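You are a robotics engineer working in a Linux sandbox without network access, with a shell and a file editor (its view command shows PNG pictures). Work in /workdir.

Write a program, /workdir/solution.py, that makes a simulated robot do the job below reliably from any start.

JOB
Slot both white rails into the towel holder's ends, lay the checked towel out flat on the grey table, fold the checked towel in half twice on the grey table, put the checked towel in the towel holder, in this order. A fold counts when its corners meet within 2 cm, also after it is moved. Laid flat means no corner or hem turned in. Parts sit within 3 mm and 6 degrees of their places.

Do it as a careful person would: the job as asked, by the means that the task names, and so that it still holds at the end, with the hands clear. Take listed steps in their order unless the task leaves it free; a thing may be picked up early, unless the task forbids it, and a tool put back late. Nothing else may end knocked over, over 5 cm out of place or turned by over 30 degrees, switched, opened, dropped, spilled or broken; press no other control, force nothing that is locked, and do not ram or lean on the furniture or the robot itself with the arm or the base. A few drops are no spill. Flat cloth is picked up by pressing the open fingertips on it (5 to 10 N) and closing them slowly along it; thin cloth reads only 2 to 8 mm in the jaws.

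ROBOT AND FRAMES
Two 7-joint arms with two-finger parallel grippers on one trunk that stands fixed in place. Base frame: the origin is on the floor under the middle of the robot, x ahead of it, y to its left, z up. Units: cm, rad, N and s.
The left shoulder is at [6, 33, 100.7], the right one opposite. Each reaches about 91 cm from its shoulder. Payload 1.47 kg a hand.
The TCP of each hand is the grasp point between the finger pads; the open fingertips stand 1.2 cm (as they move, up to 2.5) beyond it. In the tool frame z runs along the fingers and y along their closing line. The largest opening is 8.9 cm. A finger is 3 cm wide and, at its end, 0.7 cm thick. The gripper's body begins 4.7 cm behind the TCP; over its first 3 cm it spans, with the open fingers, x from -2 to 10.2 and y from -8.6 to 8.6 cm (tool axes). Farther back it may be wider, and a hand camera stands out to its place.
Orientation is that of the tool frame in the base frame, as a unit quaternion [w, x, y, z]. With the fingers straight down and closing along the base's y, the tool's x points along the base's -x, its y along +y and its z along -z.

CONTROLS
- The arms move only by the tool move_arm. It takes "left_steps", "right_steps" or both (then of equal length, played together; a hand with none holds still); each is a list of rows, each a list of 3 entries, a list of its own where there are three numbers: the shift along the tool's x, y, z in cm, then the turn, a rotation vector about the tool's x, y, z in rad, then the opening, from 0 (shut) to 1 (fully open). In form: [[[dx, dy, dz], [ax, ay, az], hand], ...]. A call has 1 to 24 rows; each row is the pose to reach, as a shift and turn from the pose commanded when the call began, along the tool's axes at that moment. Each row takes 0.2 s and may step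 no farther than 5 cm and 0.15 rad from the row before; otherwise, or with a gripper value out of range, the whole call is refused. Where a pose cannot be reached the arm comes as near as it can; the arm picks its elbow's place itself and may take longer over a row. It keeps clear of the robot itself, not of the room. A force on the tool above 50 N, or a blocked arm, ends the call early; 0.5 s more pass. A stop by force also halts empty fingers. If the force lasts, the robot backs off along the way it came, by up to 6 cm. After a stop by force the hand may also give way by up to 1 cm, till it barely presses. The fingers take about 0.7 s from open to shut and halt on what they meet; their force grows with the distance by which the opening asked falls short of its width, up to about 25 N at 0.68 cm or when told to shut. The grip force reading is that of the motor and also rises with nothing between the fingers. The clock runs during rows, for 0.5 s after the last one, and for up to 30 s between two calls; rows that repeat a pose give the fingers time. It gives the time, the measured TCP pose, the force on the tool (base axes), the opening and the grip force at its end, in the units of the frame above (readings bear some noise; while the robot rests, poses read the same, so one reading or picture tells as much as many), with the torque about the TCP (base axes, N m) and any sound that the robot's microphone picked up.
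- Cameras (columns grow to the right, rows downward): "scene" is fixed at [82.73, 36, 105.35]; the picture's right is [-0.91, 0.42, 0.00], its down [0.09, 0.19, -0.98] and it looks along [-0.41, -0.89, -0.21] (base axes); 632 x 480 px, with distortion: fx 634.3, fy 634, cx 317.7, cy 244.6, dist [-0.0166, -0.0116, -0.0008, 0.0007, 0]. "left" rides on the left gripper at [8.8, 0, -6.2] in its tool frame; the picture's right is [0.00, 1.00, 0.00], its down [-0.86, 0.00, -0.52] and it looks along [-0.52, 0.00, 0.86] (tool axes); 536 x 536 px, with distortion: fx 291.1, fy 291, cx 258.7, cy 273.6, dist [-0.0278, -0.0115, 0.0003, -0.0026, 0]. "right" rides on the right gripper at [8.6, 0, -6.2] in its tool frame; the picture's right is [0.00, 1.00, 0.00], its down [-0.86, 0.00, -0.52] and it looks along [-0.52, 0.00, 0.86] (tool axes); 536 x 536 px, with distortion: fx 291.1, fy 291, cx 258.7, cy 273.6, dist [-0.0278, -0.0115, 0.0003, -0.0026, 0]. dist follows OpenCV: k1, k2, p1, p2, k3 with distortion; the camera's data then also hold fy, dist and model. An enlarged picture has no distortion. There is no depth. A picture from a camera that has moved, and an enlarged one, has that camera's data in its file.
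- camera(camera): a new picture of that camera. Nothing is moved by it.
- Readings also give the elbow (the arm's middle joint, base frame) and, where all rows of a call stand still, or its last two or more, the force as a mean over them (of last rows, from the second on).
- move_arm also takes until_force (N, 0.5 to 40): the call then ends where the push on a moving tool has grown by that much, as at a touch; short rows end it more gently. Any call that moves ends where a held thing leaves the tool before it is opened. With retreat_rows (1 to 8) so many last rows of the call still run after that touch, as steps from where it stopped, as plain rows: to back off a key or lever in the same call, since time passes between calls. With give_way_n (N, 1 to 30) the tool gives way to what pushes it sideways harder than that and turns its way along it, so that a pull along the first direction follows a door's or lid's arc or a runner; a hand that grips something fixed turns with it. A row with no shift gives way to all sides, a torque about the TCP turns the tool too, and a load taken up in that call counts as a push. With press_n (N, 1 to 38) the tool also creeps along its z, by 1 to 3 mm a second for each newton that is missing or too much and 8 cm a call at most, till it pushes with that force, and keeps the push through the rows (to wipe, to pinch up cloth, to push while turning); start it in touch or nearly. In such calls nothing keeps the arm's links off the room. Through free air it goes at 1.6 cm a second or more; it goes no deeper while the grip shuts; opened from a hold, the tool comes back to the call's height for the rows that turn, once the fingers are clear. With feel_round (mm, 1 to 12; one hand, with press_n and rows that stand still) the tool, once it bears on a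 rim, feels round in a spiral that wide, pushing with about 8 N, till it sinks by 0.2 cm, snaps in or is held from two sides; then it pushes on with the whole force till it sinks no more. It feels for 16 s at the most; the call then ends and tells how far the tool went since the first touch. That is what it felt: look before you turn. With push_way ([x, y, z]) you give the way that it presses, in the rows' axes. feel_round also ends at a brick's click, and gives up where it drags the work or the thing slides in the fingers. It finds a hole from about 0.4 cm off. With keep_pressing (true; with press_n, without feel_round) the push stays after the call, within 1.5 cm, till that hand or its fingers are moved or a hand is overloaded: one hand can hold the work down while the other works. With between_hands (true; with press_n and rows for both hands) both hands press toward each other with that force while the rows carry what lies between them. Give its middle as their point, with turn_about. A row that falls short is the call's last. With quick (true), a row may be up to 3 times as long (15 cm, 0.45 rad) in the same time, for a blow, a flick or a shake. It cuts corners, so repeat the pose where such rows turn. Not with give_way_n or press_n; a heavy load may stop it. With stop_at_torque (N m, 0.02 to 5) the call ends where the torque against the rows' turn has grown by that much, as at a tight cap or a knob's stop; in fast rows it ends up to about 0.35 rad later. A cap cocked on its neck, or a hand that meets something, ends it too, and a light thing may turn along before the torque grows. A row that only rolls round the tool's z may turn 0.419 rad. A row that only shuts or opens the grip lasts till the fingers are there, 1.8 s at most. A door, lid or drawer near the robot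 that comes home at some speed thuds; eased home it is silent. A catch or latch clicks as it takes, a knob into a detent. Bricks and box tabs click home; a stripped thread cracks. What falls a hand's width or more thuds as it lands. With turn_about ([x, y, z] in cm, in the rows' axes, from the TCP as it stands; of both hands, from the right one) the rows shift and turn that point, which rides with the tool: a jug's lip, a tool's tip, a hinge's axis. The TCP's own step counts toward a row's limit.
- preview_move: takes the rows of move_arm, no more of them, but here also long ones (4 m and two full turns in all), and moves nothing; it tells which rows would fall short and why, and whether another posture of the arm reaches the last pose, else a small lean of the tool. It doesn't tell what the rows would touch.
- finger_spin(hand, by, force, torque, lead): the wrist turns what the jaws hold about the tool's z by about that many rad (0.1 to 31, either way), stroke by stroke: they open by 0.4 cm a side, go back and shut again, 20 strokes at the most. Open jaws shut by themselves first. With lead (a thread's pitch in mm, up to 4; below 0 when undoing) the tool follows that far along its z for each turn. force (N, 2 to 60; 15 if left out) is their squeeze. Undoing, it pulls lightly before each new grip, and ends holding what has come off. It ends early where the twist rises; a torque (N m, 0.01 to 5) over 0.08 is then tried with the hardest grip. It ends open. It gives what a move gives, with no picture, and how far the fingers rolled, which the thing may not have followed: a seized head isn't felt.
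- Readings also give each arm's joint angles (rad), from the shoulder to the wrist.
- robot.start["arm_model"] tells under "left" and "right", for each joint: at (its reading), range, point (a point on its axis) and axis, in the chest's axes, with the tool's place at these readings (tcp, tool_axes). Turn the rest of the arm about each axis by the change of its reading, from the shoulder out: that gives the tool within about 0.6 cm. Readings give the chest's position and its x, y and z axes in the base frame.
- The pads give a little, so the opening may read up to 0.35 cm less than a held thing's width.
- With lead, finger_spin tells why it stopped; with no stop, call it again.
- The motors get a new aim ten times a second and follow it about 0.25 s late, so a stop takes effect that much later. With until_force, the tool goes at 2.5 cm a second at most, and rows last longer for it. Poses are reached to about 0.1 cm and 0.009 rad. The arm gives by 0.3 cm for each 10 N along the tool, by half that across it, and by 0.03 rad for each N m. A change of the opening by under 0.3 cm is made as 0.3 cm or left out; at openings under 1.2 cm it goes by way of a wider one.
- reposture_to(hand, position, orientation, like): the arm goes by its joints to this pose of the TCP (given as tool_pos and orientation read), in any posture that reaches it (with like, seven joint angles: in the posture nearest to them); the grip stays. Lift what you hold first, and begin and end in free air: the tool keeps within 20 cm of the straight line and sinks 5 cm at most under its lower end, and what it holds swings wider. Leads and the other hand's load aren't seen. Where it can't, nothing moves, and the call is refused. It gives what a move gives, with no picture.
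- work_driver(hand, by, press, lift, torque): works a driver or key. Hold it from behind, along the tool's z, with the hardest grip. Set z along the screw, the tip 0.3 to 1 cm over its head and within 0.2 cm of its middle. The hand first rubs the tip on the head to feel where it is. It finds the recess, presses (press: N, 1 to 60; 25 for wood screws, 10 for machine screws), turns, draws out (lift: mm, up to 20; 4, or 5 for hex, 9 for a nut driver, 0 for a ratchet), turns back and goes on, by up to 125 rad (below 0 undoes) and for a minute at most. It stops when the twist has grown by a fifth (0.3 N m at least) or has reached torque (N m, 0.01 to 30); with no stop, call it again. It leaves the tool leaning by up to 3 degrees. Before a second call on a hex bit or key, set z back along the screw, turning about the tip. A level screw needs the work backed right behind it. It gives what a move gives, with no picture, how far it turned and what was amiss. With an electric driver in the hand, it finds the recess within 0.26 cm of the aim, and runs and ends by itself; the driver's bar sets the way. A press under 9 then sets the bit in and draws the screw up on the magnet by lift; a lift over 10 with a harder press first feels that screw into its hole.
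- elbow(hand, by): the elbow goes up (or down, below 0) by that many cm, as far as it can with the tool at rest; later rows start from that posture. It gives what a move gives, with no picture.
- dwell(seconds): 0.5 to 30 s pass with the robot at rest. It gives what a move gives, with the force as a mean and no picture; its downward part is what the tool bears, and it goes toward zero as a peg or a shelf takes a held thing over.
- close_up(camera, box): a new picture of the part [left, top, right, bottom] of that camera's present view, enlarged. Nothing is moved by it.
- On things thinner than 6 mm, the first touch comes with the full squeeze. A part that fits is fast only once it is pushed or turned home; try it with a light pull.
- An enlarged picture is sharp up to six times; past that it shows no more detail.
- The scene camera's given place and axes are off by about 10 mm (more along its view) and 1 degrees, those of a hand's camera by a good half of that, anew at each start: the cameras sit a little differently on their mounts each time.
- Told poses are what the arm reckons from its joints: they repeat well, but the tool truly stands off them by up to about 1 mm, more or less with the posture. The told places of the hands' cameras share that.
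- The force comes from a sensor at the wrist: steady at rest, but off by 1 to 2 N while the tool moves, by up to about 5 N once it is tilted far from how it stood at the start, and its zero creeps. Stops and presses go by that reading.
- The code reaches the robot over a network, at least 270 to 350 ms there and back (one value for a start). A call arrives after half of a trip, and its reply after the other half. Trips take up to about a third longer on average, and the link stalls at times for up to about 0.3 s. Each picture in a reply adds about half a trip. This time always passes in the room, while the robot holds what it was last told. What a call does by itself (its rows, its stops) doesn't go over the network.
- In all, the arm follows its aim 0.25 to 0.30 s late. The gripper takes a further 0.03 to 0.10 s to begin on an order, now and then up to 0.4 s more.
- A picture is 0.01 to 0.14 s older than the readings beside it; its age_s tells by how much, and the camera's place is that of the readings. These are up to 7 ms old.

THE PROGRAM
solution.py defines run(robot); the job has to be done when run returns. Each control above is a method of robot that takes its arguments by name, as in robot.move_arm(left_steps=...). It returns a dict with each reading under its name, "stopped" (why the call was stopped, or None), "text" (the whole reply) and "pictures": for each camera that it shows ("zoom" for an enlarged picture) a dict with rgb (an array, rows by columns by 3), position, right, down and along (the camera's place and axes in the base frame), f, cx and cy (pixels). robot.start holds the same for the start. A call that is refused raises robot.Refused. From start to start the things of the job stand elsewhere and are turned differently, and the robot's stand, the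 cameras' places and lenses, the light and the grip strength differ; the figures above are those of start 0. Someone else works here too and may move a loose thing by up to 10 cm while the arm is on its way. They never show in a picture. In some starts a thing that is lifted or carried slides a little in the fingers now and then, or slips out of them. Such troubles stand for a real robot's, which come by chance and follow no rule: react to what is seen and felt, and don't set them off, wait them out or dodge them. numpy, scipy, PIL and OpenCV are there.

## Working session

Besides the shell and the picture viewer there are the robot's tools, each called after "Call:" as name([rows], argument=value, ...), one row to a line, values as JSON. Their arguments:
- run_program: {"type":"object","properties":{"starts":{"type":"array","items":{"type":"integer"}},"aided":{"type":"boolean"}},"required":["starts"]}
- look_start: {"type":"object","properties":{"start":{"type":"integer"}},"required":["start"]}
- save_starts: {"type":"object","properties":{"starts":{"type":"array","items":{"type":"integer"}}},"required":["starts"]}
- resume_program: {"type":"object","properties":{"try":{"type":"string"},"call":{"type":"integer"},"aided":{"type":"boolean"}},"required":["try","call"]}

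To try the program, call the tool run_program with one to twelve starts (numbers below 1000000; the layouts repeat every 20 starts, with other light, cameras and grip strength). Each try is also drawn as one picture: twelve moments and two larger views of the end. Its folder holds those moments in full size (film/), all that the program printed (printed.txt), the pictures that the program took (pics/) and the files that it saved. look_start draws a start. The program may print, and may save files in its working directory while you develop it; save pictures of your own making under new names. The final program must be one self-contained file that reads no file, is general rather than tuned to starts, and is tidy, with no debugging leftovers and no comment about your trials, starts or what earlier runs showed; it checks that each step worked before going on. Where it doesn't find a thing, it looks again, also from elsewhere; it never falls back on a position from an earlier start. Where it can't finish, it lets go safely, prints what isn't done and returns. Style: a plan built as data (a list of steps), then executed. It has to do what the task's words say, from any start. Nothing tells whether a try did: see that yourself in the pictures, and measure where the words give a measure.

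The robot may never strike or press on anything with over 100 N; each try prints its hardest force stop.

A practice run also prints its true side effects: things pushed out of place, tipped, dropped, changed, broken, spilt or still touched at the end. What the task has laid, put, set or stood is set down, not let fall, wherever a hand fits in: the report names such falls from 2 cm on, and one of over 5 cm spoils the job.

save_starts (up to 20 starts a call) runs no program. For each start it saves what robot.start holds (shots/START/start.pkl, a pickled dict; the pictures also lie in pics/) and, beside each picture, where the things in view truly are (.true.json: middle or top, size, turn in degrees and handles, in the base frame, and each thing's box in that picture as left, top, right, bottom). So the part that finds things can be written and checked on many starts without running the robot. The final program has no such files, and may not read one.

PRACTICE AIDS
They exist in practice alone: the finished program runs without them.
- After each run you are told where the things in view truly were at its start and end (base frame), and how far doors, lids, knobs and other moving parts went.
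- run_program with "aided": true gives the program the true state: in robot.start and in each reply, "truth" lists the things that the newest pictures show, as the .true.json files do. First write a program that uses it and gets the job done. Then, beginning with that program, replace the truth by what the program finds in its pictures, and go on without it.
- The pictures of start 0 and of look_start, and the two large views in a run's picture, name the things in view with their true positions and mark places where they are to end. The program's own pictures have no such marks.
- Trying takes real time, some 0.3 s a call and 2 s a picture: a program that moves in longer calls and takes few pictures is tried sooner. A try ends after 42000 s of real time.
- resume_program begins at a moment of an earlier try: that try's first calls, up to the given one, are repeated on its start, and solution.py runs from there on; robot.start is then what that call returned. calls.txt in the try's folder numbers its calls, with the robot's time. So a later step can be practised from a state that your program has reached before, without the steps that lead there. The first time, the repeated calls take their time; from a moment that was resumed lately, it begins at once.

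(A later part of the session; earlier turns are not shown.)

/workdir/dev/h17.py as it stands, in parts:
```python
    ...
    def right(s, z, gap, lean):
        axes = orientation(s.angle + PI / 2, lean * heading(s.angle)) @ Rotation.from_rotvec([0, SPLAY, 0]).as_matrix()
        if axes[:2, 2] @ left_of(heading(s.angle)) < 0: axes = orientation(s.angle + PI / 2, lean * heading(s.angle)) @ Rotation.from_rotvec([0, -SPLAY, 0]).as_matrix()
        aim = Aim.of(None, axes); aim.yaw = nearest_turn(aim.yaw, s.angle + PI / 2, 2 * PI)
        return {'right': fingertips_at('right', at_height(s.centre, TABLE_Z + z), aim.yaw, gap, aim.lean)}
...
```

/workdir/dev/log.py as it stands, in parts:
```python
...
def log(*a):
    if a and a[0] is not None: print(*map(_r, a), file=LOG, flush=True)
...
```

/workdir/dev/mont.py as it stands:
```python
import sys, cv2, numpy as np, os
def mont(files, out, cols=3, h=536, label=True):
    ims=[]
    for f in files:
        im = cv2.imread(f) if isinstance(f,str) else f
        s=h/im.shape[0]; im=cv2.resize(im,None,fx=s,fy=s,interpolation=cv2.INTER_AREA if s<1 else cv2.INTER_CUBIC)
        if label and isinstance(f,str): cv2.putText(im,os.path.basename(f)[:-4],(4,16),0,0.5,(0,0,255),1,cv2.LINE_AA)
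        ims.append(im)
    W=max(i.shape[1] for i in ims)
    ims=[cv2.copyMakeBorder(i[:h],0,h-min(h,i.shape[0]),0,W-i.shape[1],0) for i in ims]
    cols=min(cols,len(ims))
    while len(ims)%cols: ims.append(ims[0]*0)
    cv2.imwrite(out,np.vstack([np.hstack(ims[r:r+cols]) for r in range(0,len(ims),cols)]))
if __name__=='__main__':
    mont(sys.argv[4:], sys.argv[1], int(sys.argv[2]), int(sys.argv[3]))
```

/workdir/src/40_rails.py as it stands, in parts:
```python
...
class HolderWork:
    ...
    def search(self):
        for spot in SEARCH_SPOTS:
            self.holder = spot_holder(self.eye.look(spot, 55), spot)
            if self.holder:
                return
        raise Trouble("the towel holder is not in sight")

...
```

```bash
cd /workdir; for s in 242 243 244 245 247 250; do echo == $s; awk '/STEP pinch its middle/{p=1} /STEP take the towel by a corner/{p=0} p' runs/081_start$s/log.txt | grep -v "^spot\|^hover\|^laid\|^left\|REPOS\|  ->\|^cloth" | sed -e 's/array//g' -e 's/TRUTH \[\[.*\]\] \(\[[^]]*\]\)/TRUTH/' | cut -c1-170; done
```

```text
== 242
STEP pinch its middle 413.5
crease [53.   -8.54] -10.98 skew -7.66
pinch [['left', ([56.04,  5.89, 74.14]), 0.23, 6.3, ([ 0., -0.])], ['right', ([ 50.33, -23.12,  74.14]), 0.23, 7.4, ([0.01, 0.  ])]]
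   TRUTH 0.92 75.8 pairs [43.3 43.4 33.5 33.4 54.9 54.6]
STEP fold it in half 429.0
landing [49.  -7.9] 56.0 0.6
  moved 433.7 [['left', ([55.76,  6.04, 99.88]), 0.23], ['right', ([ 50.22, -23.17, 100.08]), 0.23]]
   TRUTH 0.06 101.7 pairs [ 1.7  1.4 33.3 33.1 33.7 32.7]
  moved 439.9 [['left', ([ 50.9 ,  21.37, 100.86]), 0.23], ['right', ([ 75.54,   4.63, 100.72]), 0.23]]
  moved 445.8 [['left', ([37.62,  2.03, 77.39]), 0.23], ['right', ([ 62.32, -14.7 ,  77.48]), 0.23]]
   TRUTH 0.42 79.0 pairs [ 0.5  0.8 33.5 33.2 33.5 33.1]
   TRUTH 0.51 76.5 pairs [ 0.3  0.2 33.5 33.3 33.5 33.3]
STEP see that the first fold meets 458.7
folded [33.48 23.44 33.54 23.46] 0.36 [33.99, 23.84] [ 68.89  -8.35  41.07  10.27  27.78  -9.04  55.64 -27.72]
   TRUTH 0.52 74.7 pairs [ 0.3  0.2 33.5 33.4 33.6 33.3]
STEP pinch its new middle 465.9
crease [48.35 -8.71] -34.47 skew 11.35
pinch [['right', ([ 42.78, -16.83,  74.2 ]), 0.46, 6.6, ([-0.  ,  0.01])]]
  moved 488.4 [['right', ([ 42.95, -16.49,  77.95]), 0.23]]
  moved 489.9 [['right', ([ 42.75, -16.94,  74.42]), 0.23]]
TROUBLE Missed('the jaws do not catch the lower layer')
STEP see that the first fold meets 502.9
folded [33.62 22.94 28.78 23.28] 1.08 [33.18, 24.77] [ 67.98 -10.08  40.25   8.93  29.15 -11.15  52.73 -27.66]
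   TRUTH 0.47 76.7 pairs [ 0.3  0.2 33.2 33.  33.2 33.1]
TROUBLE Trouble("the towel's corners do not meet")
STEP lay the towel flat 516.1
   TRUTH 0.47 76.7 pairs [ 0.3  0.2 33.2 33.  33.2 33.1]
flat? [33.77 23.02 28.97 23.37] 1.09 [0.99, 1.03, 0.25, 0.07] [ 68.09 -10.1   40.23   8.99  29.07 -11.15  52.8  -27.78]
hem? [ 51.99 -28.58] 0.25 0.49 25.35 23.9
hem? [ 67.54 -10.68] 0.36 0.53 25.5 23.94
TROUBLE Trouble("the towel's far hem does not lie open")
== 243
STEP pinch its middle 370.1
crease [46.92 -7.95] 1.81 skew -15.05
pinch [['left', ([46.66,  6.62, 74.16]), 0.25, 7.7, ([ 0.01, -0.01])], ['right', ([ 47.58, -22.66,  74.1 ]), 0.31, 6.0, ([0., 0.])]]
   TRUTH 0.92 76.4 pairs [43.1 43.3 33.5 33.2 55.1 54.1]
STEP fold it in half 393.2
landing [48.   -9.81] 12.0 0.6
  moved 398.7 [['left', ([46.39,  6.83, 99.89]), 0.25], ['right', ([ 47.34, -22.75, 100.12]), 0.28]]
   TRUTH 0.06 101.8 pairs [ 1.4  1.2 33.4 33.1 34.2 32.4]
  moved 404.4 [['left', ([ 69.62,   9.77, 100.78]), 0.25], ['right', ([ 75.79, -18.94, 100.81]), 0.28]]
  moved 410.9 [['left', ([46.65,  4.96, 77.47]), 0.25], ['right', ([ 52.84, -23.92,  77.33]), 0.28]]
   TRUTH 0.42 79.1 pairs [ 0.7  0.5 33.4 33.1 33.8 32.7]
   TRUTH 0.5 76.5 pairs [ 0.7  0.4 33.7 33.3 34.  33. ]
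SHORT 420.0 2 4 3.93 ['right hand out of reach, approached as far as the arm can: row 3 (row 3: joint 7 at its end (1 is at the shoulder); short by 3.9 cm and 0.0 rad)'] 
SHORT 421.1 0 15 2.94 ['right hand out of reach, approached as far as the arm can: row 1 (row 1: joint 7 at its end (1 is at the shoulder); short by 2.9 cm and 0.0 rad)']
STEP see that the first fold meets 429.8
folded [33.59 23.33 33.15 23.66] 0.45 [33.82, 23.94] [ 62.27 -23.96  55.03   8.85  32.26   3.74  39.1  -28.7 ]
   TRUTH 0.51 74.7 pairs [ 0.7  0.4 33.7 33.3 34.  33. ]
STEP pinch its new middle 436.3
crease [ 47.17 -10.02] -77.9 skew 1.37
pinch [['right', ([ 37.67, -12.  ,  74.15]), 0.59, 7.5, ([0.01, 0.  ])]]
  moved 457.0 [['right', ([ 37.69, -12.05,  78.09]), 0.59]]
pinch [['left', ([56.99, -8.18, 74.31]), 0.59, 7.6, ([ 0.01, -0.01])]]
   TRUTH 0.44 79.5 pairs [ 0.5  0.5 29.8 29.7 30.2 29.3]
STEP fold it in half again 472.1
landing [56.   -9.81] 0.0 1.4
  moved 476.3 [['left', ([56.94, -7.8 , 92.84]), 0.59], ['right', ([ 37.47, -12.11,  93.54]), 0.59]]
   TRUTH 0.05 95.1 pairs [1.  1.  1.8 0.2 1.2 1. ]
  moved 485.2 [['left', ([77.7 ,  0.08, 94.21]), 0.43], ['right', ([ 77.69, -19.73,  94.15]), 0.4]]
  moved 486.5 [['left', ([76.79,  0.16, 91.39]), 0.43], ['right', ([ 76.7 , -19.74,  91.33]), 0.4]]
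   TRUTH 0.08 92.2 pairs [1.9 0.4 2.2 0.5 1.9 0.5]
   TRUTH 0.26 76.6 pairs [0.9 0.9 0.9 0.7 0.4 1.4]
STEP look at the holder again 506.6
  end -1 0.95 0.58858526 0.44088718 0.95 [0.07 0.05 0.  ] 0.11
  end 1 1.0 0.6496562 0.44088718 0.88 [0.02 0.05 0.  ] -0.01
inspect 0.75 [ 49.44 -47.72  74.  ] [-1, 1] []
STEP see that the second fold meets 509.2
folded [23.47 16.5  23.7  17.29] 0.77 [23.94, 17.36] [ 46.57   1.93  46.74 -21.54  63.24 -21.82  63.87   1.88]
   TRUTH 0.27 76.0 pairs [0.9 0.9 0.9 0.7 0.4 1.4]
STEP slide the folded towel up to the holder 517.2
route [ 49.44 -47.72] 102.38 0.0 [ 42.36 -15.49] 0.0
at gate? [2.74, -13.65] -0.23
slid [ 43.19 -18.92  74.27] [ 1.  -0.1  4.4] [-0. -0.]
folded [23.73 17.27 23.5  16.5 ] 0.8 [24.0, 17.43] [ 52.83 -25.48  48.28  -2.19  31.38  -5.79  36.65 -28.69]
   TRUTH 0.27 76.0 pairs [0.9 0.8 0.8 0.7 0.4 1.3]
at gate? [-0.03, 0.08] -0.01
STEP gather its closed edge 536.4
scooping [ 44.06 -23.64  74.31] 1.49 [-0.9 -5.1  7.7] [-0.04  0.22]
scoop [ 44.02 -23.53  74.27] 1.36
   TRUTH 0.25 78.0 pairs [0.9 0.9 0.8 0.7 0.4 1.4]
STEP draw it into the holder 550.5
  moved 553.7 [['right', ([ 44.32, -25.65,  82.95]), 1.36]]
   TRUTH 0.25 86.0 pairs [0.5 1.  3.2 3.3 2.9 3.6]
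  moved 559.1 [['right', ([ 50.41, -52.02,  83.05]), 1.36]]
   TRUTH 0.23 85.4 pairs [ 0.9  2.7 12.6  9.6 10.2 11.9]
  moved 562.9 [['right', ([ 51.03, -55.07,  75.54]), 1.36]]
stow force [-0.4 -0.3  0.3]
   TRUTH 0.26 80.0 pairs [ 0.8  2.9 12.9 10.6 11.1 12.2]
STEP see that it lies folded in the holder 567.4
folded [27.29 16.36 30.9  16.59] 4.84 [32.52, 19.74] [ 63.04 -48.42  46.82 -26.47  33.33 -35.73  51.73 -60.55]
   TRUTH 0.27 80.0 pairs [ 0.7  2.9 13.7 11.  11.6 13. ]
TROUBLE Trouble("the towel's corners do not meet")
== 244
STEP pinch its middle 447.1
crease [50.71 -2.65] 11.61 skew -11.07
pinch [['left', ([47.9 , 11.87, 74.15]), 0.25, 7.5, ([ 0.01, -0.  ])], ['right', ([ 53.83, -17.3 ,  74.25]), 0.31, 7.2, ([0.01, 0.  ])]]
   TRUTH 0.92 75.8 pairs [43.2 43.3 33.6 33.6 55.1 54.5]
STEP fold it in half 465.4
landing [51.   -7.64] 40.0 0.6
  moved 470.5 [['left', ([ 47.76,  11.99, 100.3 ]), 0.25], ['right', ([ 53.67, -17.12, 100.25]), 0.31]]
   TRUTH 0.07 101.9 pairs [ 0.7  2.  33.4 33.4 34.  32.9]
  moved 476.7 [['left', ([ 60.84,  19.94, 100.94]), 0.25], ['right', ([ 79.94,  -2.71, 100.97]), 0.31]]
  moved 483.6 [['left', ([42.85,  4.93, 77.41]), 0.25], ['right', ([ 61.92, -17.9 ,  77.42]), 0.31]]
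   TRUTH 0.42 79.1 pairs [ 0.5  0.7 33.5 33.5 33.9 33.2]
   TRUTH 0.51 76.5 pairs [ 0.5  0.2 33.8 33.6 34.  33.4]
STEP see that the first fold meets 499.5
folded [33.65 23.4  33.04 23.46] 0.42 [33.99, 23.86] [ 70.29 -13.67  48.59  12.05  30.77  -3.13  52.05 -28.41]
   TRUTH 0.52 74.8 pairs [ 0.5  0.2 33.8 33.6 34.  33.4]
STEP pinch its new middle 506.1
crease [50.43 -8.29] -50.31 skew 7.62
pinch [['right', ([ 42.99, -14.59,  74.15]), 0.56, 5.6, ([ 0.01, -0.  ])]]
  moved 526.0 [['right', ([ 43.07, -14.45,  77.98]), 0.56]]
pinch [['left', ([58.28, -2.09, 74.3 ]), 0.45, 6.8, ([ 0., -0.])]]
   TRUTH 0.47 79.3 pairs [ 0.4  0.4 32.3 32.9 32.7 32.5]
pinch [['left', ([58.14, -2.11, 74.35]), 1.29, 7.4, ([ 0., -0.])]]
   TRUTH 0.44 79.4 pairs [ 0.4  0.4 28.8 29.3 29.1 29. ]
STEP fold it in half again 556.2
landing [56.   -2.64] -8.0 1.4
  moved 560.7 [['left', ([58.01, -1.89, 93.11]), 1.29], ['right', ([ 42.68, -14.58,  93.47]), 0.56]]
   TRUTH 0.12 94.9 pairs [13.4 11.3  1.5 12.5 10.1 14.4]
  moved 569.4 [['left', ([79.  ,  4.12, 94.1 ]), 1.12], ['right', ([ 76.09, -15.4 ,  94.13]), 0.48]]
  moved 570.7 [['left', ([77.84,  4.32, 91.34]), 1.12], ['right', ([ 75.2 , -15.31,  91.37]), 0.48]]
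   TRUTH 0.11 92.5 pairs [18.6 16.6  1.4 12.8 15.8 19.9]
   TRUTH 0.3 79.1 pairs [20.6 12.8  2.  12.7 12.3 22. ]
STEP look at the holder again 594.5
  end -1 1.0 0.75475806 0.47942603 0.86 [ 0.01 -0.16  0.  ] 0.11
  end 1 1.0 0.692663 0.47942603 0.84 [-0.02 -0.07  0.  ] 0.06
inspect 0.74 [ 43.17 -46.6   74.  ] [-1, 1] []
STEP see that the second fold meets 598.5
folded [25.12 21.99 24.87 15.86] 3.3 [26.6, 23.55] [ 48.07   9.84  45.88 -15.18  67.83 -16.42  63.84   8.13]
   TRUTH 0.31 79.0 pairs [20.8 12.9  1.9 12.7 12.4 22.1]
TROUBLE Trouble("the towel's corners do not meet")
== 245
STEP pinch its middle 426.6
crease [56.73 -9.13] -3.54 skew -7.5
pinch [['left', ([57.83,  5.51, 74.14]), 0.3, 7.0, ([ 0.01, -0.  ])], ['right', ([ 55.95, -24.01,  74.14]), 0.3, 6.7, ([-0.,  0.])]]
   TRUTH 0.93 75.8 pairs [43.5 43.4 33.4 33.7 55.1 54.7]
STEP fold it in half 446.6
landing [52.   -5.47] 60.0 0.6
  moved 451.3 [['left', ([57.56,  5.8 , 99.99]), 0.3], ['right', ([ 55.7 , -24.03, 100.14]), 0.3]]
   TRUTH 0.05 101.7 pairs [ 1.2  0.9 33.2 33.5 33.8 33. ]
  moved 457.6 [['left', ([ 51.91,  23.86, 101.19]), 0.3], ['right', ([ 77.41,   9.08, 100.9 ]), 0.3]]
  moved 463.2 [['left', ([39.93,  3.45, 77.4 ]), 0.3], ['right', ([ 65.62, -11.31,  77.39]), 0.3]]
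   TRUTH 0.41 78.9 pairs [ 0.7  0.5 33.3 33.6 33.5 33.4]
   TRUTH 0.51 76.5 pairs [ 0.7  0.4 33.3 33.7 33.6 33.4]
STEP see that the first fold meets 477.9
folded [33.51 23.4  33.56 23.45] 0.45 [33.91, 23.84] [ 71.98  -4.77  43.    12.06  31.17  -8.13  60.16 -25.02]
   TRUTH 0.52 74.9 pairs [ 0.7  0.4 33.3 33.7 33.6 33.4]
STEP pinch its new middle 485.4
crease [51.58 -6.46] -30.31 skew 2.17
pinch [['right', ([ 46.77, -14.97,  74.19]), 0.33, 7.4, ([0.01, 0.  ])]]
  moved 506.9 [['right', ([ 46.69, -14.7 ,  77.93]), 0.33]]
  moved 508.5 [['right', ([ 46.56, -15.03,  74.38]), 0.33]]
TROUBLE Missed('the jaws do not catch the lower layer')
STEP see that the first fold meets 521.7
folded [33.84 22.88 29.9  23.23] 0.85 [33.61, 24.43] [ 71.29  -6.    41.88  10.73  32.19 -10.    58.02 -25.07]
   TRUTH 0.48 76.2 pairs [ 0.7  0.3 33.3 33.6 33.6 33.4]
STEP pinch its new middle 529.0
crease [50.85 -7.59] -29.99 skew 1.07
pinch [['right', ([ 46.08, -15.9 ,  74.17]), 0.33, 7.3, ([0.01, 0.01])]]
  moved 550.3 [['right', ([ 46.23, -15.59,  77.92]), 0.33]]
  moved 551.8 [['right', ([ 46.03, -15.96,  74.41]), 0.33]]
TROUBLE Missed('the jaws do not catch the lower layer')
STEP lay the towel flat 569.4
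   TRUTH 0.49 76.2 pairs [ 0.7  0.3 33.4 33.7 33.6 33.5]
flat? [33.94 23.07 30.44 23.38] 0.74 [0.69, 0.74, 0.15, 0.2] [ 71.29  -6.22  41.72  10.43  31.83 -10.41  58.21 -25.6 ]
hem? [ 57.56 -26.16] 0.19 0.4 25.05 23.78
hem? [70.99 -6.55] 0.49 0.53 25.5 23.85
TROUBLE Trouble("the towel's far hem does not lie open")
== 247
STEP pinch its middle 633.8
crease [60.36 -7.4 ] -3.35 skew -9.9
pinch [['left', ([61.45,  7.25, 74.05]), 0.23, 7.5, ([ 0., -0.])], ['right', ([ 59.73, -22.02,  74.16]), 0.44, 6.2, ([0.01, 0.01])]]
   TRUTH 0.92 76.0 pairs [42.7 43.6 33.4 33.3 54.8 54.3]
STEP fold it in half 652.6
landing [55.  -6.2] 24.0 0.6
  moved 657.3 [['left', ([60.96,  7.4 , 99.97]), 0.23], ['right', ([ 59.3 , -22.18,  99.91]), 0.23]]
   TRUTH 0.06 101.7 pairs [ 1.6  1.  33.4 33.  33.8 32.6]
  moved 662.9 [['left', ([ 72.04,  17.49, 100.97]), 0.23], ['right', ([ 84.1 ,  -9.34, 101.06]), 0.23]]
  moved 669.5 [['left', ([50.56,  8.04, 77.28]), 0.23], ['right', ([ 62.51, -18.91,  77.5 ]), 0.23]]
   TRUTH 0.42 78.9 pairs [ 0.7  1.2 33.5 33.4 33.8 33.1]
   TRUTH 0.51 76.5 pairs [ 0.5  0.9 33.5 33.5 33.9 33. ]
STEP see that the first fold meets 690.5
folded [33.79 23.65 33.34 23.5 ] 0.73 [33.96, 24.01] [ 71.54 -17.04  57.6   13.75  36.24   3.6   50.13 -26.71]
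   TRUTH 0.52 75.6 pairs [ 0.6  0.9 33.5 33.5 33.9 33. ]
STEP pinch its new middle 697.4
crease [53.88 -6.6 ] -65.14 skew -6.7
pinch [['right', ([ 44.97, -10.68,  74.21]), 0.53, 7.6, ([0.01, 0.  ])]]
  moved 718.7 [['right', ([ 45.12, -10.7 ,  77.94]), 0.53]]
pinch [['left', ([63.15, -2.48, 74.53]), 0.71, 8.3, ([ 0., -0.])]]
   TRUTH 0.44 79.4 pairs [ 0.2  1.  29.5 30.  30.  29.5]
STEP fold it in half again 729.5
landing [56.  -3.2] -8.0 1.4
  moved 734.5 [['left', ([62.83, -2.42, 92.83]), 0.53], ['right', ([ 44.85, -10.86,  93.59]), 0.53]]
   TRUTH 0.06 95.1 pairs [1.1 1.3 2.2 0.4 1.4 1.4]
  moved 743.3 [['left', ([79.03,  3.72, 94.14]), 0.44], ['right', ([ 76.24, -16.17,  94.22]), 0.48]]
  moved 744.6 [['left', ([77.95,  3.81, 91.57]), 0.44], ['right', ([ 75.17, -15.99,  91.46]), 0.48]]
   TRUTH 0.08 92.2 pairs [1.9 1.7 3.6 1.  2.7 1.9]
   TRUTH 0.26 76.6 pairs [1.1 1.1 1.1 0.7 1.3 1.3]
STEP look at the holder again 762.7
  end 1 1.0 0.6247904 0.43149757 0.84 [0.05 0.01 0.  ] 0.12
  end -1 1.0 0.7116934 0.43149757 0.91 [0.05 0.01 0.  ] 0.2
inspect 0.75 [ 59.17 -48.14  74.  ] [1, -1] []
STEP see that the second fold meets 766.2
folded [23.46 16.58 23.66 17.27] 0.63 [24.01, 17.58] [ 48.04  10.07  44.82 -13.17  61.17 -15.93  65.1    7.4 ]
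   TRUTH 0.27 75.8 pairs [1.2 1.1 1.2 0.7 1.3 1.4]
STEP slide the folded towel up to the holder 775.9
route [ 59.17 -48.14] 127.47 -0.35 [ 45.47 -14.8 ] 0.43
at gate? [8.56, -12.45] -0.46
slid [ 46.68 -18.02  74.32] [1.6 0.6 3.9] [0. 0.]
folded [23.72 17.65 23.46 16.23] 0.96 [24.06, 18.63] [ 56.93 -23.63  50.35  -0.84  33.44  -5.91  41.3  -28.02]
   TRUTH 0.27 75.8 pairs [1.2 1.1 1.2 0.7 1.4 1.4]
TROUBLE Trouble("the towel's corners do not meet")
STEP see that the second fold meets 804.7
folded [23.73 17.63 23.5  16.27] 0.96 [24.11, 18.62] [ 56.93 -23.66  50.33  -0.86  33.44  -5.92  41.26 -28.07]
   TRUTH 0.27 75.8 pairs [1.2 1.1 1.2 0.7 1.4 1.4]
TROUBLE Trouble("the towel's corners do not meet")
== 250
STEP pinch its middle 418.9
crease [ 52.52 -15.  ] 4.58 skew -4.76
pinch [['left', ([51.44, -0.34, 74.2 ]), 0.48, 6.8, ([ 0.01, -0.01])], ['right', ([ 53.89, -29.77,  74.13]), 0.28, 6.8, ([ 0.01, -0.  ])]]
   TRUTH 0.92 75.8 pairs [43.  43.2 33.6 33.3 54.7 54.4]
STEP fold it in half 438.2
landing [ 52.   -11.99] 36.0 0.6
  moved 442.8 [['left', ([51.33, -0.21, 99.85]), 0.24], ['right', ([ 53.6 , -29.89, 100.01]), 0.28]]
   TRUTH 0.06 101.7 pairs [ 1.9  0.9 33.4 33.2 34.3 32.4]
  moved 448.6 [['left', ([ 63.73,  14.78, 100.83]), 0.24], ['right', ([ 81.22,  -9.19, 100.86]), 0.28]]
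  moved 454.3 [['left', ([44.74,  1.11, 77.41]), 0.24], ['right', ([ 62.06, -22.93,  77.43]), 0.28]]
   TRUTH 0.42 78.9 pairs [ 0.8  1.1 33.4 33.3 34.  32.7]
   TRUTH 0.51 76.4 pairs [ 0.9  0.6 33.7 33.4 34.1 32.9]
STEP see that the first fold meets 469.9
folded [33.97 23.63 33.47 23.46] 0.62 [34.16, 23.96] [ 70.63 -19.18  50.56   8.23  31.62  -5.91  51.54 -32.82]
   TRUTH 0.52 75.9 pairs [ 0.9  0.6 33.7 33.4 34.1 32.9]
STEP pinch its new middle 477.6
crease [ 51.09 -12.42] -53.84 skew 3.61
pinch [['right', ([ 43.26, -18.25,  74.21]), 0.44, 6.0, ([0.01, 0.  ])]]
  moved 493.0 [['right', ([ 43.28, -18.07,  78.04]), 0.44]]
pinch [['left', ([59.28, -6.63, 74.61]), 0.8, 9.4, ([ 0.  , -0.01])]]
   TRUTH 0.44 79.6 pairs [ 0.6  1.1 29.1 29.6 30.1 28.7]
STEP fold it in half again 502.8
landing [56.   -9.99] 0.0 1.4
  moved 507.6 [['left', ([59.08, -6.49, 93.08]), 0.52], ['right', ([ 43.01, -18.33,  93.63]), 0.44]]
   TRUTH 0.06 95.2 pairs [0.7 1.3 1.8 0.7 1.4 1.6]
  moved 516.0 [['left', ([77.79, -0.02, 94.37]), 0.48], ['right', ([ 77.9 , -19.96,  94.39]), 0.4]]
  moved 517.3 [['left', ([76.84, -0.01, 91.66]), 0.48], ['right', ([ 76.8 , -19.93,  91.51]), 0.4]]
   TRUTH 0.09 92.4 pairs [1.2 1.3 2.4 0.7 1.7 1.6]
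   TRUTH 0.26 76.5 pairs [0.4 1.5 1.5 0.5 0.8 1.7]
STEP look at the holder again 537.3
  end -1 1.0 0.89454496 0.5463372 0.84 [-0.02 -0.17  0.  ] -0.06
  end 1 1.0 0.70914316 0.5463372 0.93 [ 0.06 -0.05  0.  ] 0.18
inspect 0.66 [ 56.67 -55.02  74.  ] [-1, 1] []
STEP see that the second fold meets 541.1
folded [23.35 16.69 23.27 17.05] 0.33 [23.81, 17.14] [ 46.32   1.92  46.42 -21.42  63.11 -21.56  63.37   1.71]
   TRUTH 0.27 75.6 pairs [0.4 1.5 1.5 0.5 0.8 1.7]
STEP slide the folded towel up to the holder 548.4
route [ 56.67 -55.02] 168.24 -1.05 [ 35.9  -25.58] 3.31
at gate? [9.1, -22.86] -0.32
slid [ 37.16 -28.92  74.3 ] [1.3 0.2 5.3] [0. 0.]
folded [23.14 17.12 23.39 16.62] 0.35 [23.91, 17.25] [ 47.43 -34.26  40.65 -12.14  24.24 -17.02  31.57 -39.24]
   TRUTH 0.27 75.6 pairs [0.5 1.5 1.5 0.5 0.8 1.8]
at gate? [-0.11, -0.04] -0.01
STEP gather its closed edge 568.2
scooping [ 38.55 -33.41  74.34] 1.4 [-0.1 -1.2  6.5] [-0.07  0.22]
scoop [ 38.56 -33.39  74.39] 0.84
   TRUTH 0.23 78.3 pairs [0.4 1.6 1.6 0.5 0.8 1.7]
STEP draw it into the holder 583.0
  moved 585.9 [['right', ([ 38.98, -35.47,  82.85]), 0.72]]
   TRUTH 0.18 85.5 pairs [0.5 1.6 1.5 0.5 0.8 1.8]
  moved 590.5 [['right', ([ 47.06, -59.56,  83.15]), 0.72]]
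   TRUTH 0.19 85.9 pairs [0.5 2.  1.8 0.2 0.4 2.2]
  moved 596.2 [['right', ([ 64.21, -56.48,  75.86]), 0.72]]
stow force [-1.   0.3  5.4]
   TRUTH 0.22 79.2 pairs [0.5 2.2 2.  0.4 0.7 2.3]
STEP see that it lies folded in the holder 600.7
folded [22.7  17.12 22.79 17.59] 0.85 [24.29, 18.24] [ 70.39 -48.34  48.18 -43.65  44.17 -60.3   66.37 -65.46]
   TRUTH 0.25 77.0 pairs [0.5 2.2 2.  0.4 0.7 2.3]
in holder [-0.47, -0.69] -0.01
STEP take the hands clear 606.1
```

```bash
cd /workdir; cat dev/t12.py dev/zs.py dev/kit.py; ls runs/081_start245/pics | tail -30; ls runs/081_start245 | grep dump | tail
```

```text
from t11 import *
import sys
ims=[]
for r in sys.argv[1:]:
    r,_,sel=r.partition(':')
    fs=sorted(glob.glob(f'/workdir/runs/{r}/dump_*_cloth.pkl'))
    if sel: fs=[fs[int(k)] for k in sel.split(',')]
    for f in fs:
        v,near=undump(f)
        try: im=draw(S.Cloth(v,near),27)[::-1,::-1].copy()
        except Exception as e: print(f,e); continue
        cv2.putText(im,r[4:]+' '+os.path.basename(f)[5:7],(4,16),0,.55,(0,0,255),1); ims.append(im)
mont(ims,'/workdir/tmp/m.png',6,320)
import cv2, numpy as np, sys, glob
def crop(f, w=85, h=65, k=3):
    im=cv2.imread(f); b,g,r=[im[...,j].astype(float) for j in range(3)]
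    m=((g-b>38)&(r>g)&(r-g<50)&(g>0.68*r)).astype(np.uint8)
    m=cv2.morphologyEx(cv2.morphologyEx(m,cv2.MORPH_OPEN,np.ones((3,3),np.uint8)),cv2.MORPH_CLOSE,np.ones((9,9),np.uint8))
    n,l,s,c=cv2.connectedComponentsWithStats(m); x,y=c[1+np.argmax(s[1:,4])].astype(int) if n>1 else (316,240)
    x=np.clip(x,w,631-w); y=np.clip(y,h,479-h)
    o=cv2.resize(im[y-h:y+h,x-w:x+w],None,fx=k,fy=k,interpolation=cv2.INTER_CUBIC)
    cv2.putText(o,f.split('/')[-3][-3:]+' '+f.split('/')[-1][:3],(4,16),0,.55,(0,0,255),1,cv2.LINE_AA); return o
out=[]
for r in sys.argv[1:]:
    r,_,sel=r.partition(':')
    fs=[f for f in sorted(glob.glob(f'/workdir/runs/{r}/pics/*scene.png'),key=lambda f:int(f.split('/')[-1].split('_')[0])) if '/000_' not in f]
    if sel: fs=[fs[int(k)] for k in sel.split(',') if -len(fs)<=int(k)<len(fs)]
    out+=[crop(f,130,100,1.45) for f in fs]
while len(out)%4: out.append(out[0]*0)
cv2.imwrite('/workdir/tmp/m.png',np.vstack([np.hstack(out[k:k+4]) for k in range(0,len(out),4)]))
import os, sys, glob, json, pickle, importlib.util, types, time
sys.path.insert(0, '/workdir/dev')
import numpy as np, cv2
from tools import load
from mont import mont
from lay import things
S = types.ModuleType('S'); sys.modules['S'] = S
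exec(compile(''.join(open(f).read() for f in sorted(glob.glob('/workdir/src/*.py'))), 'src', 'exec'), S.__dict__)
def sdir(s): return f'/workdir/runs/023_start{s}' if s < 9 else f'/workdir/runs/024_start{s}'
def views(d, mount=None, cam='right'):
    mount = np.zeros(6) if mount is None else mount
    return [S.View(load(f), mount) for f in sorted(glob.glob(d + f'/pics/*_{cam}.png')) if '/000_' not in f]
np.set_printoptions(precision=2, suppress=True, linewidth=170)
def _r(a): return round(float(a), 2) if isinstance(a, float) else [_r(b) for b in a] if isinstance(a, (list, tuple)) else a
S.log = lambda *a: print(*map(_r, a)); S.dump = lambda *a: None
def undump(f):
    def un(o):
        if isinstance(o, list): return [un(b) for b in o]
        if isinstance(o, dict) and '_class' in o:
            x = object.__new__(getattr(S, o.pop('_class'))); x.__dict__.update(o); return x
        return o
    return un(pickle.load(open(f, 'rb')))
173_right.json
173_right.png
183_right.json
183_right.png
189_scene.json
189_scene.png
192_scene.json
192_scene.png
195_scene.json
195_scene.png
197_scene.json
197_scene.png
204_right.json
204_right.png
206_right.json
206_right.png
221_right.json
221_right.png
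223_right.json
223_right.png
238_right.json
238_right.png
240_right.json
240_right.png
246_right.json
246_right.png
248_right.json
248_right.png
261_right.json
261_right.png
dump_12_cloth.pkl
dump_13_packet.pkl
dump_14_cloth.pkl
dump_15_cloth.pkl
dump_16_packet.pkl
dump_17_cloth.pkl
dump_18_cloth.pkl
dump_19_cloth.pkl
dump_20_cloth.pkl
dump_21_cloth.pkl
```

```bash
cd /workdir; python3 - <<'EOF'
import cv2,numpy as np,glob
fs=['runs/081_start245/pics/206_right.png','runs/081_start245/pics/223_right.png','runs/081_start245/pics/240_right.png']
print(sorted(glob.glob('runs/081_start242/pics/*right.png'))[-10:])
f2=sorted(glob.glob('runs/081_start242/pics/*right.png'))
ims=[cv2.resize(cv2.imread(f)[0:400,68:468],(500,500),interpolation=cv2.INTER_CUBIC) for f in fs+f2[-9:-3]]
cv2.imwrite('tmp/m.png',np.vstack([np.hstack(ims[i:i+3]) for i in (0,3)]))
EOF
```

```text
['runs/081_start242/pics/179_right.png', 'runs/081_start242/pics/181_right.png', 'runs/081_start242/pics/183_right.png', 'runs/081_start242/pics/202_right.png', 'runs/081_start242/pics/204_right.png', 'runs/081_start242/pics/219_right.png', 'runs/081_start242/pics/221_right.png', 'runs/081_start242/pics/225_right.png', 'runs/081_start242/pics/231_right.png', 'runs/081_start242/pics/243_right.png']
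```

```bash
cd /workdir; python3 - <<'EOF'
import cv2,numpy as np,glob
fs=['runs/081_start245/pics/%d_right.png'%k for k in (206,223,240)]+['runs/081_start242/pics/%d_right.png'%k for k in (204,221,225)]
ims=[cv2.resize(cv2.imread(f)[0:400,68:468],(500,500),interpolation=cv2.INTER_CUBIC) for f in fs]
cv2.imwrite('tmp/m.png',np.vstack([np.hstack(ims[i:i+3]) for i in (0,3)]))
EOF
```

```text
(no output)
```

View /workdir/tmp/m.png

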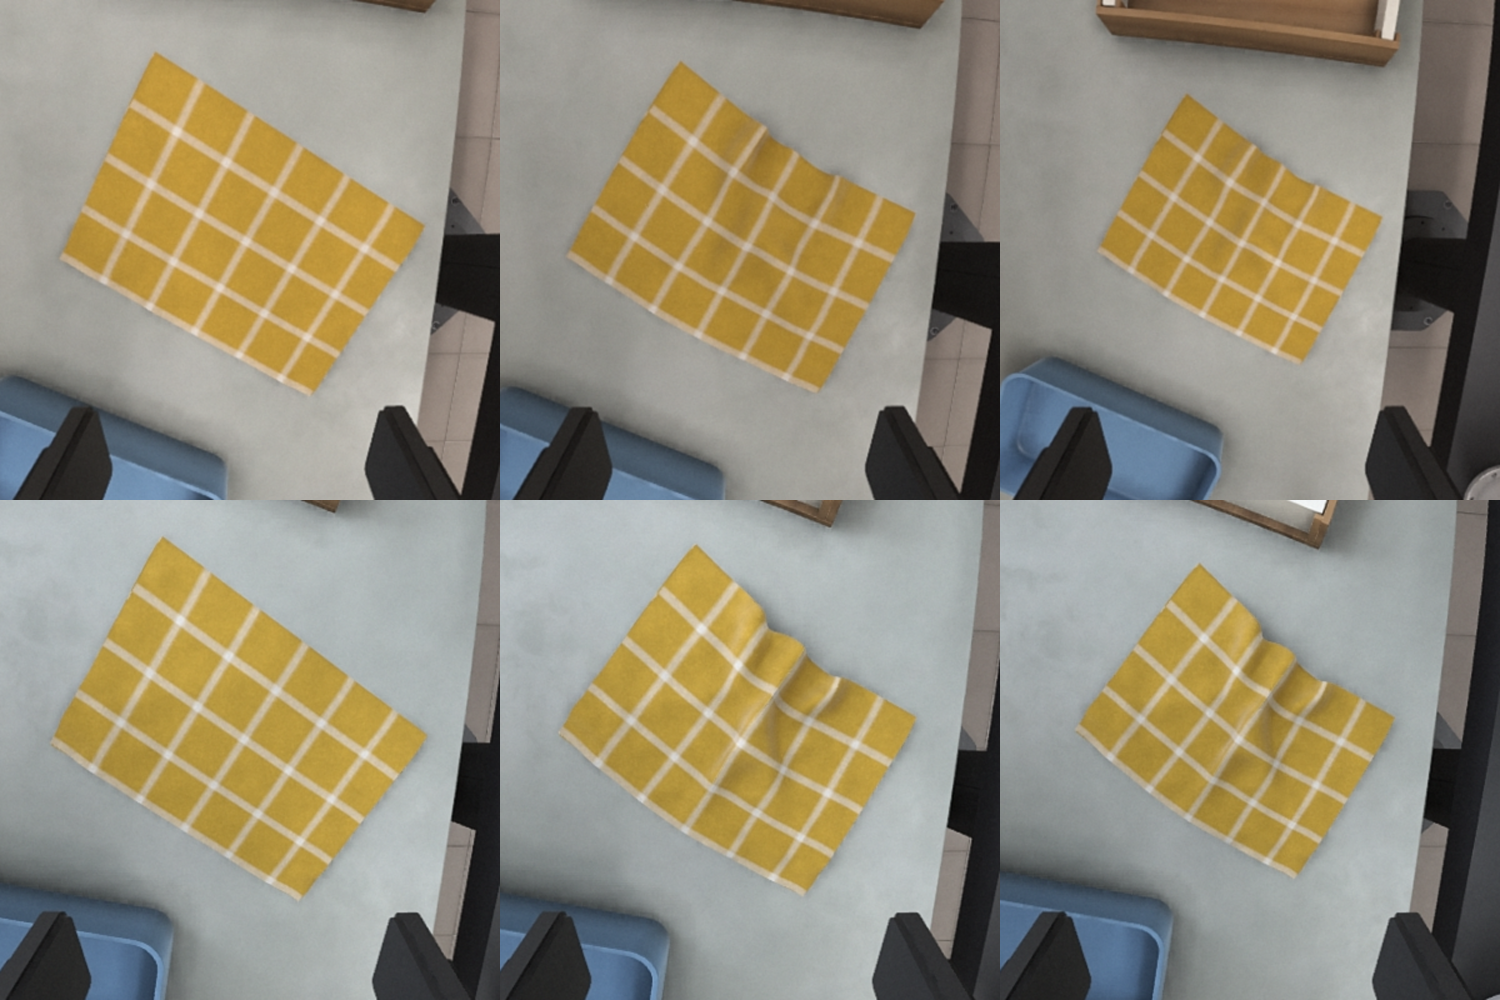

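```bash
cd /workdir; cat > dev/c4.py <<'EOF'
"""corner offsets in the packet's frame (along: closed edge->hem, across: crease->open side), bottom to top"""
import sys,glob,re,ast,numpy as np
np.set_printoptions(precision=1,suppress=True,linewidth=200)
for d in sorted(sum([glob.glob(f'/workdir/runs/{a}*') for a in sys.argv[1:]],[])):
    L=open(d+'/log.txt').read().splitlines(); step=''
    for i,l in enumerate(L):
        if l.startswith('STEP'): step=l[5:45]
        if l.startswith('pinch') and 'new middle' in step or l.startswith('scoop '): print('    ',d[-3:],l[:6],re.findall(r'\]\)?,? (\d\.\d+)',l)[:1],l[8:14] if l[0]=='p' else '')
        if l.startswith('folded') and i+1<len(L) and 'TRUTH' in L[i+1]:
            nums=[np.array(x.split(),float) for x in re.findall(r'\[([-\d\. ]+)\]',l)]
            q=nums[-1].reshape(4,2); t=L[i+1]
            C=np.array(ast.literal_eval(t[t.index('[['):t.index(']]')+2])); m=np.array(re.search(r'\]\] \[([^\]]*)\]',t).group(1).split(),float)
            C[:,:2]+=m
            box=re.search(r'\] ([\d.inf]+) \[([\d.]+), ([\d.]+)\]',l).groups()
            if nums[0].max()>30:
                k=np.argmin([np.linalg.norm((q[j]+q[(j+1)%4])/2-m) for j in range(4)]); ac=q[(k+1)%4]-q[k]; ac/=np.linalg.norm(ac); al=np.array([ac[1],-ac[0]])
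                P=np.c_[(C[:,:2]-m)@al,(C[:,:2]-m)@ac]
                print(d[-12:],'half: 0-3',P[0]-P[3],'1-2',P[1]-P[2],'z',C[:,2],'x',P[:,1],box); continue
            k=np.argmin(np.linalg.norm(q-m,axis=1)); e=sorted([q[k]-q[(k+1)%4],q[k]-q[k-1]],key=np.linalg.norm); ac,al=[v/np.linalg.norm(v) for v in e]
            o=np.argsort(C[:,2]); P=np.c_[(C[:,:2]-q[k])@al,(C[:,:2]-q[k])@ac]
            D=np.linalg.norm(C[:,None]-C,axis=2).max()
            print(d[-12:],step[:22].ljust(22),'ids',o,'along',P[o,0],'across',P[o,1],'z',C[o,2],'max %.1f'%D,'sides',nums[0],box)
EOF
python3 dev/c4.py 078 081
```

```text
078_start221 half: 0-3 [ 0.1 -0.6] 1-2 [ 0.1 -0.4] z [0.3 0.2 0.1 0.1] x [-17.   16.6  17.  -16.4] ('0.46', '33.89', '23.95')
     221 pinch  ['0.45'] 'right
     221 pinch  ['0.63'] 'left'
078_start227 half: 0-3 [-0.  -0.5] 1-2 [ 0.1 -0.1] z [0.4 0.3 0.1 0.2] x [-17.   16.7  16.8 -16.5] ('0.48', '33.84', '23.76')
     227 pinch  ['0.57'] 'right
     227 pinch  ['0.46'] 'left'
078_start227 see that the second fo ids [1 2 0 3] along [  0.1 -14.4  -0.  -21.7] across [ 0.7 -5.1  1.2  7.9] z [0.1 0.1 0.3 0.5] max 21.8 sides [23.4 21.6 24.5 15.1] ('1.82', '25.25', '23.12')
078_start228 half: 0-3 [ 0.1 -0.5] 1-2 [ 0.2 -0.2] z [0.2 0.2 0.1 0.1] x [-17.1  16.7  16.9 -16.6] ('0.51', '33.9', '24.03')
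     228 pinch  ['0.52'] 'right
     228 pinch  ['0.52'] 'left'
078_start228 see that the second fo ids [1 2 3 0] along [-0.2 -0.2 -0.7  0. ] across [-0.8 -0.1  0.  -0.4] z [0.1 0.2 0.2 0.6] max 1.1 sides [23.5 16.8 23.5 17.1] ('0.69', '24.0', '17.34')
078_start228 slide the folded towel ids [1 2 3 0] along [-0.2 -0.2 -0.8 -0.1] across [-0.8 -0.1  0.1 -0.4] z [0.1 0.2 0.2 0.6] max 1.1 sides [23.7 17.1 23.5 16.7] ('0.7', '23.91', '17.3')
     228 scoop  ['0.72'] 
078_start228 see that it lies folde ids [1 2 3 0] along [-0.4 -0.8 -1.  -0.2] across [-1.2 -0.3 -0.4 -1.1] z [0.9 0.9 1.1 1.3] max 1.1 sides [25.  17.6 23.4 17. ] ('0.58', '25.45', '18.09')
078_start230 half: 0-3 [-0.2 -2.6] 1-2 [ 3.5 -2.7] z [0.2 0.1 0.1 0.1] x [-18.   15.3  18.  -15.3] ('2.12', '35.88', '25.14')
     230 pinch  ['0.81'] 'right
     230 pinch  ['0.36'] 'left'
     230 pinch  ['0.36'] 'left'
     230 pinch  ['0.59'] 'left'
078_start231 half: 0-3 [ 0.1 -0.8] 1-2 [ 0.3 -0.5] z [0.2 0.2 0.1 0.1] x [-17.1  16.5  16.9 -16.3] ('1.31', '34.29', '23.73')
     231 pinch  ['0.45'] 'right
     231 pinch  ['0.4'] 'left'
078_start235 half: 0-3 [-0.1 -0.2] 1-2 [-0.1 -0.2] z [0.2 0.1 0.2 1.2] x [-16.8  16.6  16.8 -16.6] ('0.66', '33.81', '23.83')
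     235 pinch  ['0.53'] 'right
     235 pinch  ['0.72'] 'left'
078_start235 see that the second fo ids [2 1 0 3] along [ 0.3 -0.1 -0.5 -0.1] across [-0.8 -0.1  0.1 -0.8] z [0.1 0.5 0.6 1.4] max 1.3 sides [23.2 16.7 22.8 17. ] ('0.62', '23.79', '17.2')
078_start235 slide the folded towel ids [2 1 0 3] along [ 0.3 -0.1 -0.6 -0.1] across [-0.7 -0.   0.1 -0.7] z [0.1 0.5 0.6 1.4] max 1.4 sides [23.1 16.6 23.3 16.9] ('0.52', '23.79', '17.2')
     235 scoop  ['0.89'] 
078_start235 see that it lies folde ids [2 1 0 3] along [-0.4 -0.9 -1.  -0.7] across [-0.8 -0.2 -0.3 -1.1] z [0.9 1.5 1.6 2.3] max 1.5 sides [22.8 16.4 23.8 17.2] ('0.77', '24.76', '17.4')
081_start242 half: 0-3 [-0.2 -0.2] 1-2 [ 0.1 -0.1] z [0.4 0.3 0.1 0.3] x [-16.8  16.6  16.7 -16.7] ('0.36', '33.99', '23.84')
     242 pinch  ['0.46'] 'right
081_start242 half: 0-3 [-0.2 -0.2] 1-2 [0.1 0.1] z [0.4 0.3 0.1 0.3] x [-16.6  16.6  16.5 -16.5] ('1.08', '33.18', '24.77')
081_start243 half: 0-3 [-0.2 -0.8] 1-2 [ 0.1 -0.4] z [0.3 0.2 0.1 0.1] x [-17.1  16.6  17.  -16.4] ('0.45', '33.82', '23.94')
     243 pinch  ['0.59'] 'right
     243 pinch  ['0.59'] 'left'
081_start243 see that the second fo ids [1 2 3 0] along [-0.3 -0.3 -0.9 -0.2] across [-1.2 -0.3  0.  -0.5] z [0.1 0.3 0.5 0.6] max 1.4 sides [23.5 16.5 23.7 17.3] ('0.77', '23.94', '17.36')
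081_start243 slide the folded towel ids [1 2 3 0] along [-0.4 -0.3 -0.9 -0.2] across [-1.  -0.2  0.1 -0.4] z [0.1 0.3 0.5 0.6] max 1.3 sides [23.7 17.3 23.5 16.5] ('0.8', '24.0', '17.43')
     243 scoop  ['1.36'] 
081_start243 half: 0-3 [ 0.5 -0.5] 1-2 [-1.9  1.9] z [1.3 4.5 5.6 1.1] x [-5.3  6.   4.1 -4.8] ('4.84', '32.52', '19.74')
081_start244 half: 0-3 [-0.  -0.4] 1-2 [-0.1 -0.2] z [0.6 0.3 0.2 0.2] x [-17.   16.7  17.  -16.7] ('0.42', '33.99', '23.86')
     244 pinch  ['0.56'] 'right
     244 pinch  ['0.45'] 'left'
     244 pinch  ['1.29'] 'left'
081_start244 see that the second fo ids [1 2 3 0] along [  0.6 -11.2 -21.3  -0.6] across [-0.6 -2.3  7.7  1.1] z [0.1 0.1 0.1 0.3] max 22.1 sides [25.1 22.  24.9 15.9] ('3.3', '26.6', '23.55')
081_start245 half: 0-3 [-0.1  0.2] 1-2 [ 0.1 -0.2] z [0.8 0.3 0.1 0.1] x [-16.7  16.7  16.8 -16.8] ('0.45', '33.91', '23.84')
     245 pinch  ['0.33'] 'right
081_start245 half: 0-3 [-0.   0.1] 1-2 [ 0.  -0.2] z [0.8 0.3 0.1 0.1] x [-16.7  16.6  16.8 -16.8] ('0.85', '33.61', '24.43')
     245 pinch  ['0.33'] 'right
081_start247 half: 0-3 [-0.2 -0.5] 1-2 [ 0.4 -0.4] z [0.4 0.8 0.1 0.1] x [-17.   16.5  16.9 -16.5] ('0.73', '33.96', '24.01')
     247 pinch  ['0.53'] 'right
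     247 pinch  ['0.71'] 'left'
081_start247 see that the second fo ids [1 2 3 0] along [ 0.2 -0.1 -0.6 -0.3] across [-0.9  0.2  0.1 -0.7] z [0.1 0.1 0.3 1.1] max 1.3 sides [23.5 16.6 23.7 17.3] ('0.63', '24.01', '17.58')
081_start247 slide the folded towel ids [1 2 3 0] along [ 0.2 -0.1 -0.8 -0.4] across [-0.9  0.2  0.1 -0.7] z [0.1 0.1 0.3 1.1] max 1.4 sides [23.7 17.6 23.5 16.2] ('0.96', '24.06', '18.63')
081_start247 see that the second fo ids [1 2 3 0] along [ 0.2 -0.1 -0.8 -0.4] across [-0.9  0.2  0.1 -0.7] z [0.1 0.1 0.3 1.1] max 1.4 sides [23.7 17.6 23.5 16.3] ('0.96', '24.11', '18.62')
081_start250 half: 0-3 [-0.3 -0.8] 1-2 [ 0.4 -0.4] z [0.5 0.2 0.1 0.1] x [-17.1  16.6  17.  -16.4] ('0.62', '34.16', '23.96')
     250 pinch  ['0.44'] 'right
     250 pinch  ['0.8'] 'left'
081_start250 see that the second fo ids [1 2 3 0] along [ 0.1 -0.2 -0.6 -0.6] across [-1.2  0.3  0.3 -0.1] z [0.1 0.1 0.4 0.7] max 1.7 sides [23.4 16.7 23.3 17.1] ('0.33', '23.81', '17.14')
081_start250 slide the folded towel ids [1 2 3 0] along [ 0.4 -0.1 -0.5 -0.4] across [-1.3  0.2  0.2 -0.1] z [0.1 0.1 0.4 0.7] max 1.8 sides [23.1 17.1 23.4 16.6] ('0.35', '23.91', '17.25')
     250 scoop  ['0.84'] 
081_start250 see that it lies folde ids [2 1 3 0] along [-0.6  0.5 -0.8 -0.8] across [ 0.2 -1.7  0.2 -0.2] z [0.9 1.1 1.2 1.5] max 2.3 sides [22.7 17.1 22.8 17.6] ('0.85', '24.29', '18.24')
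```

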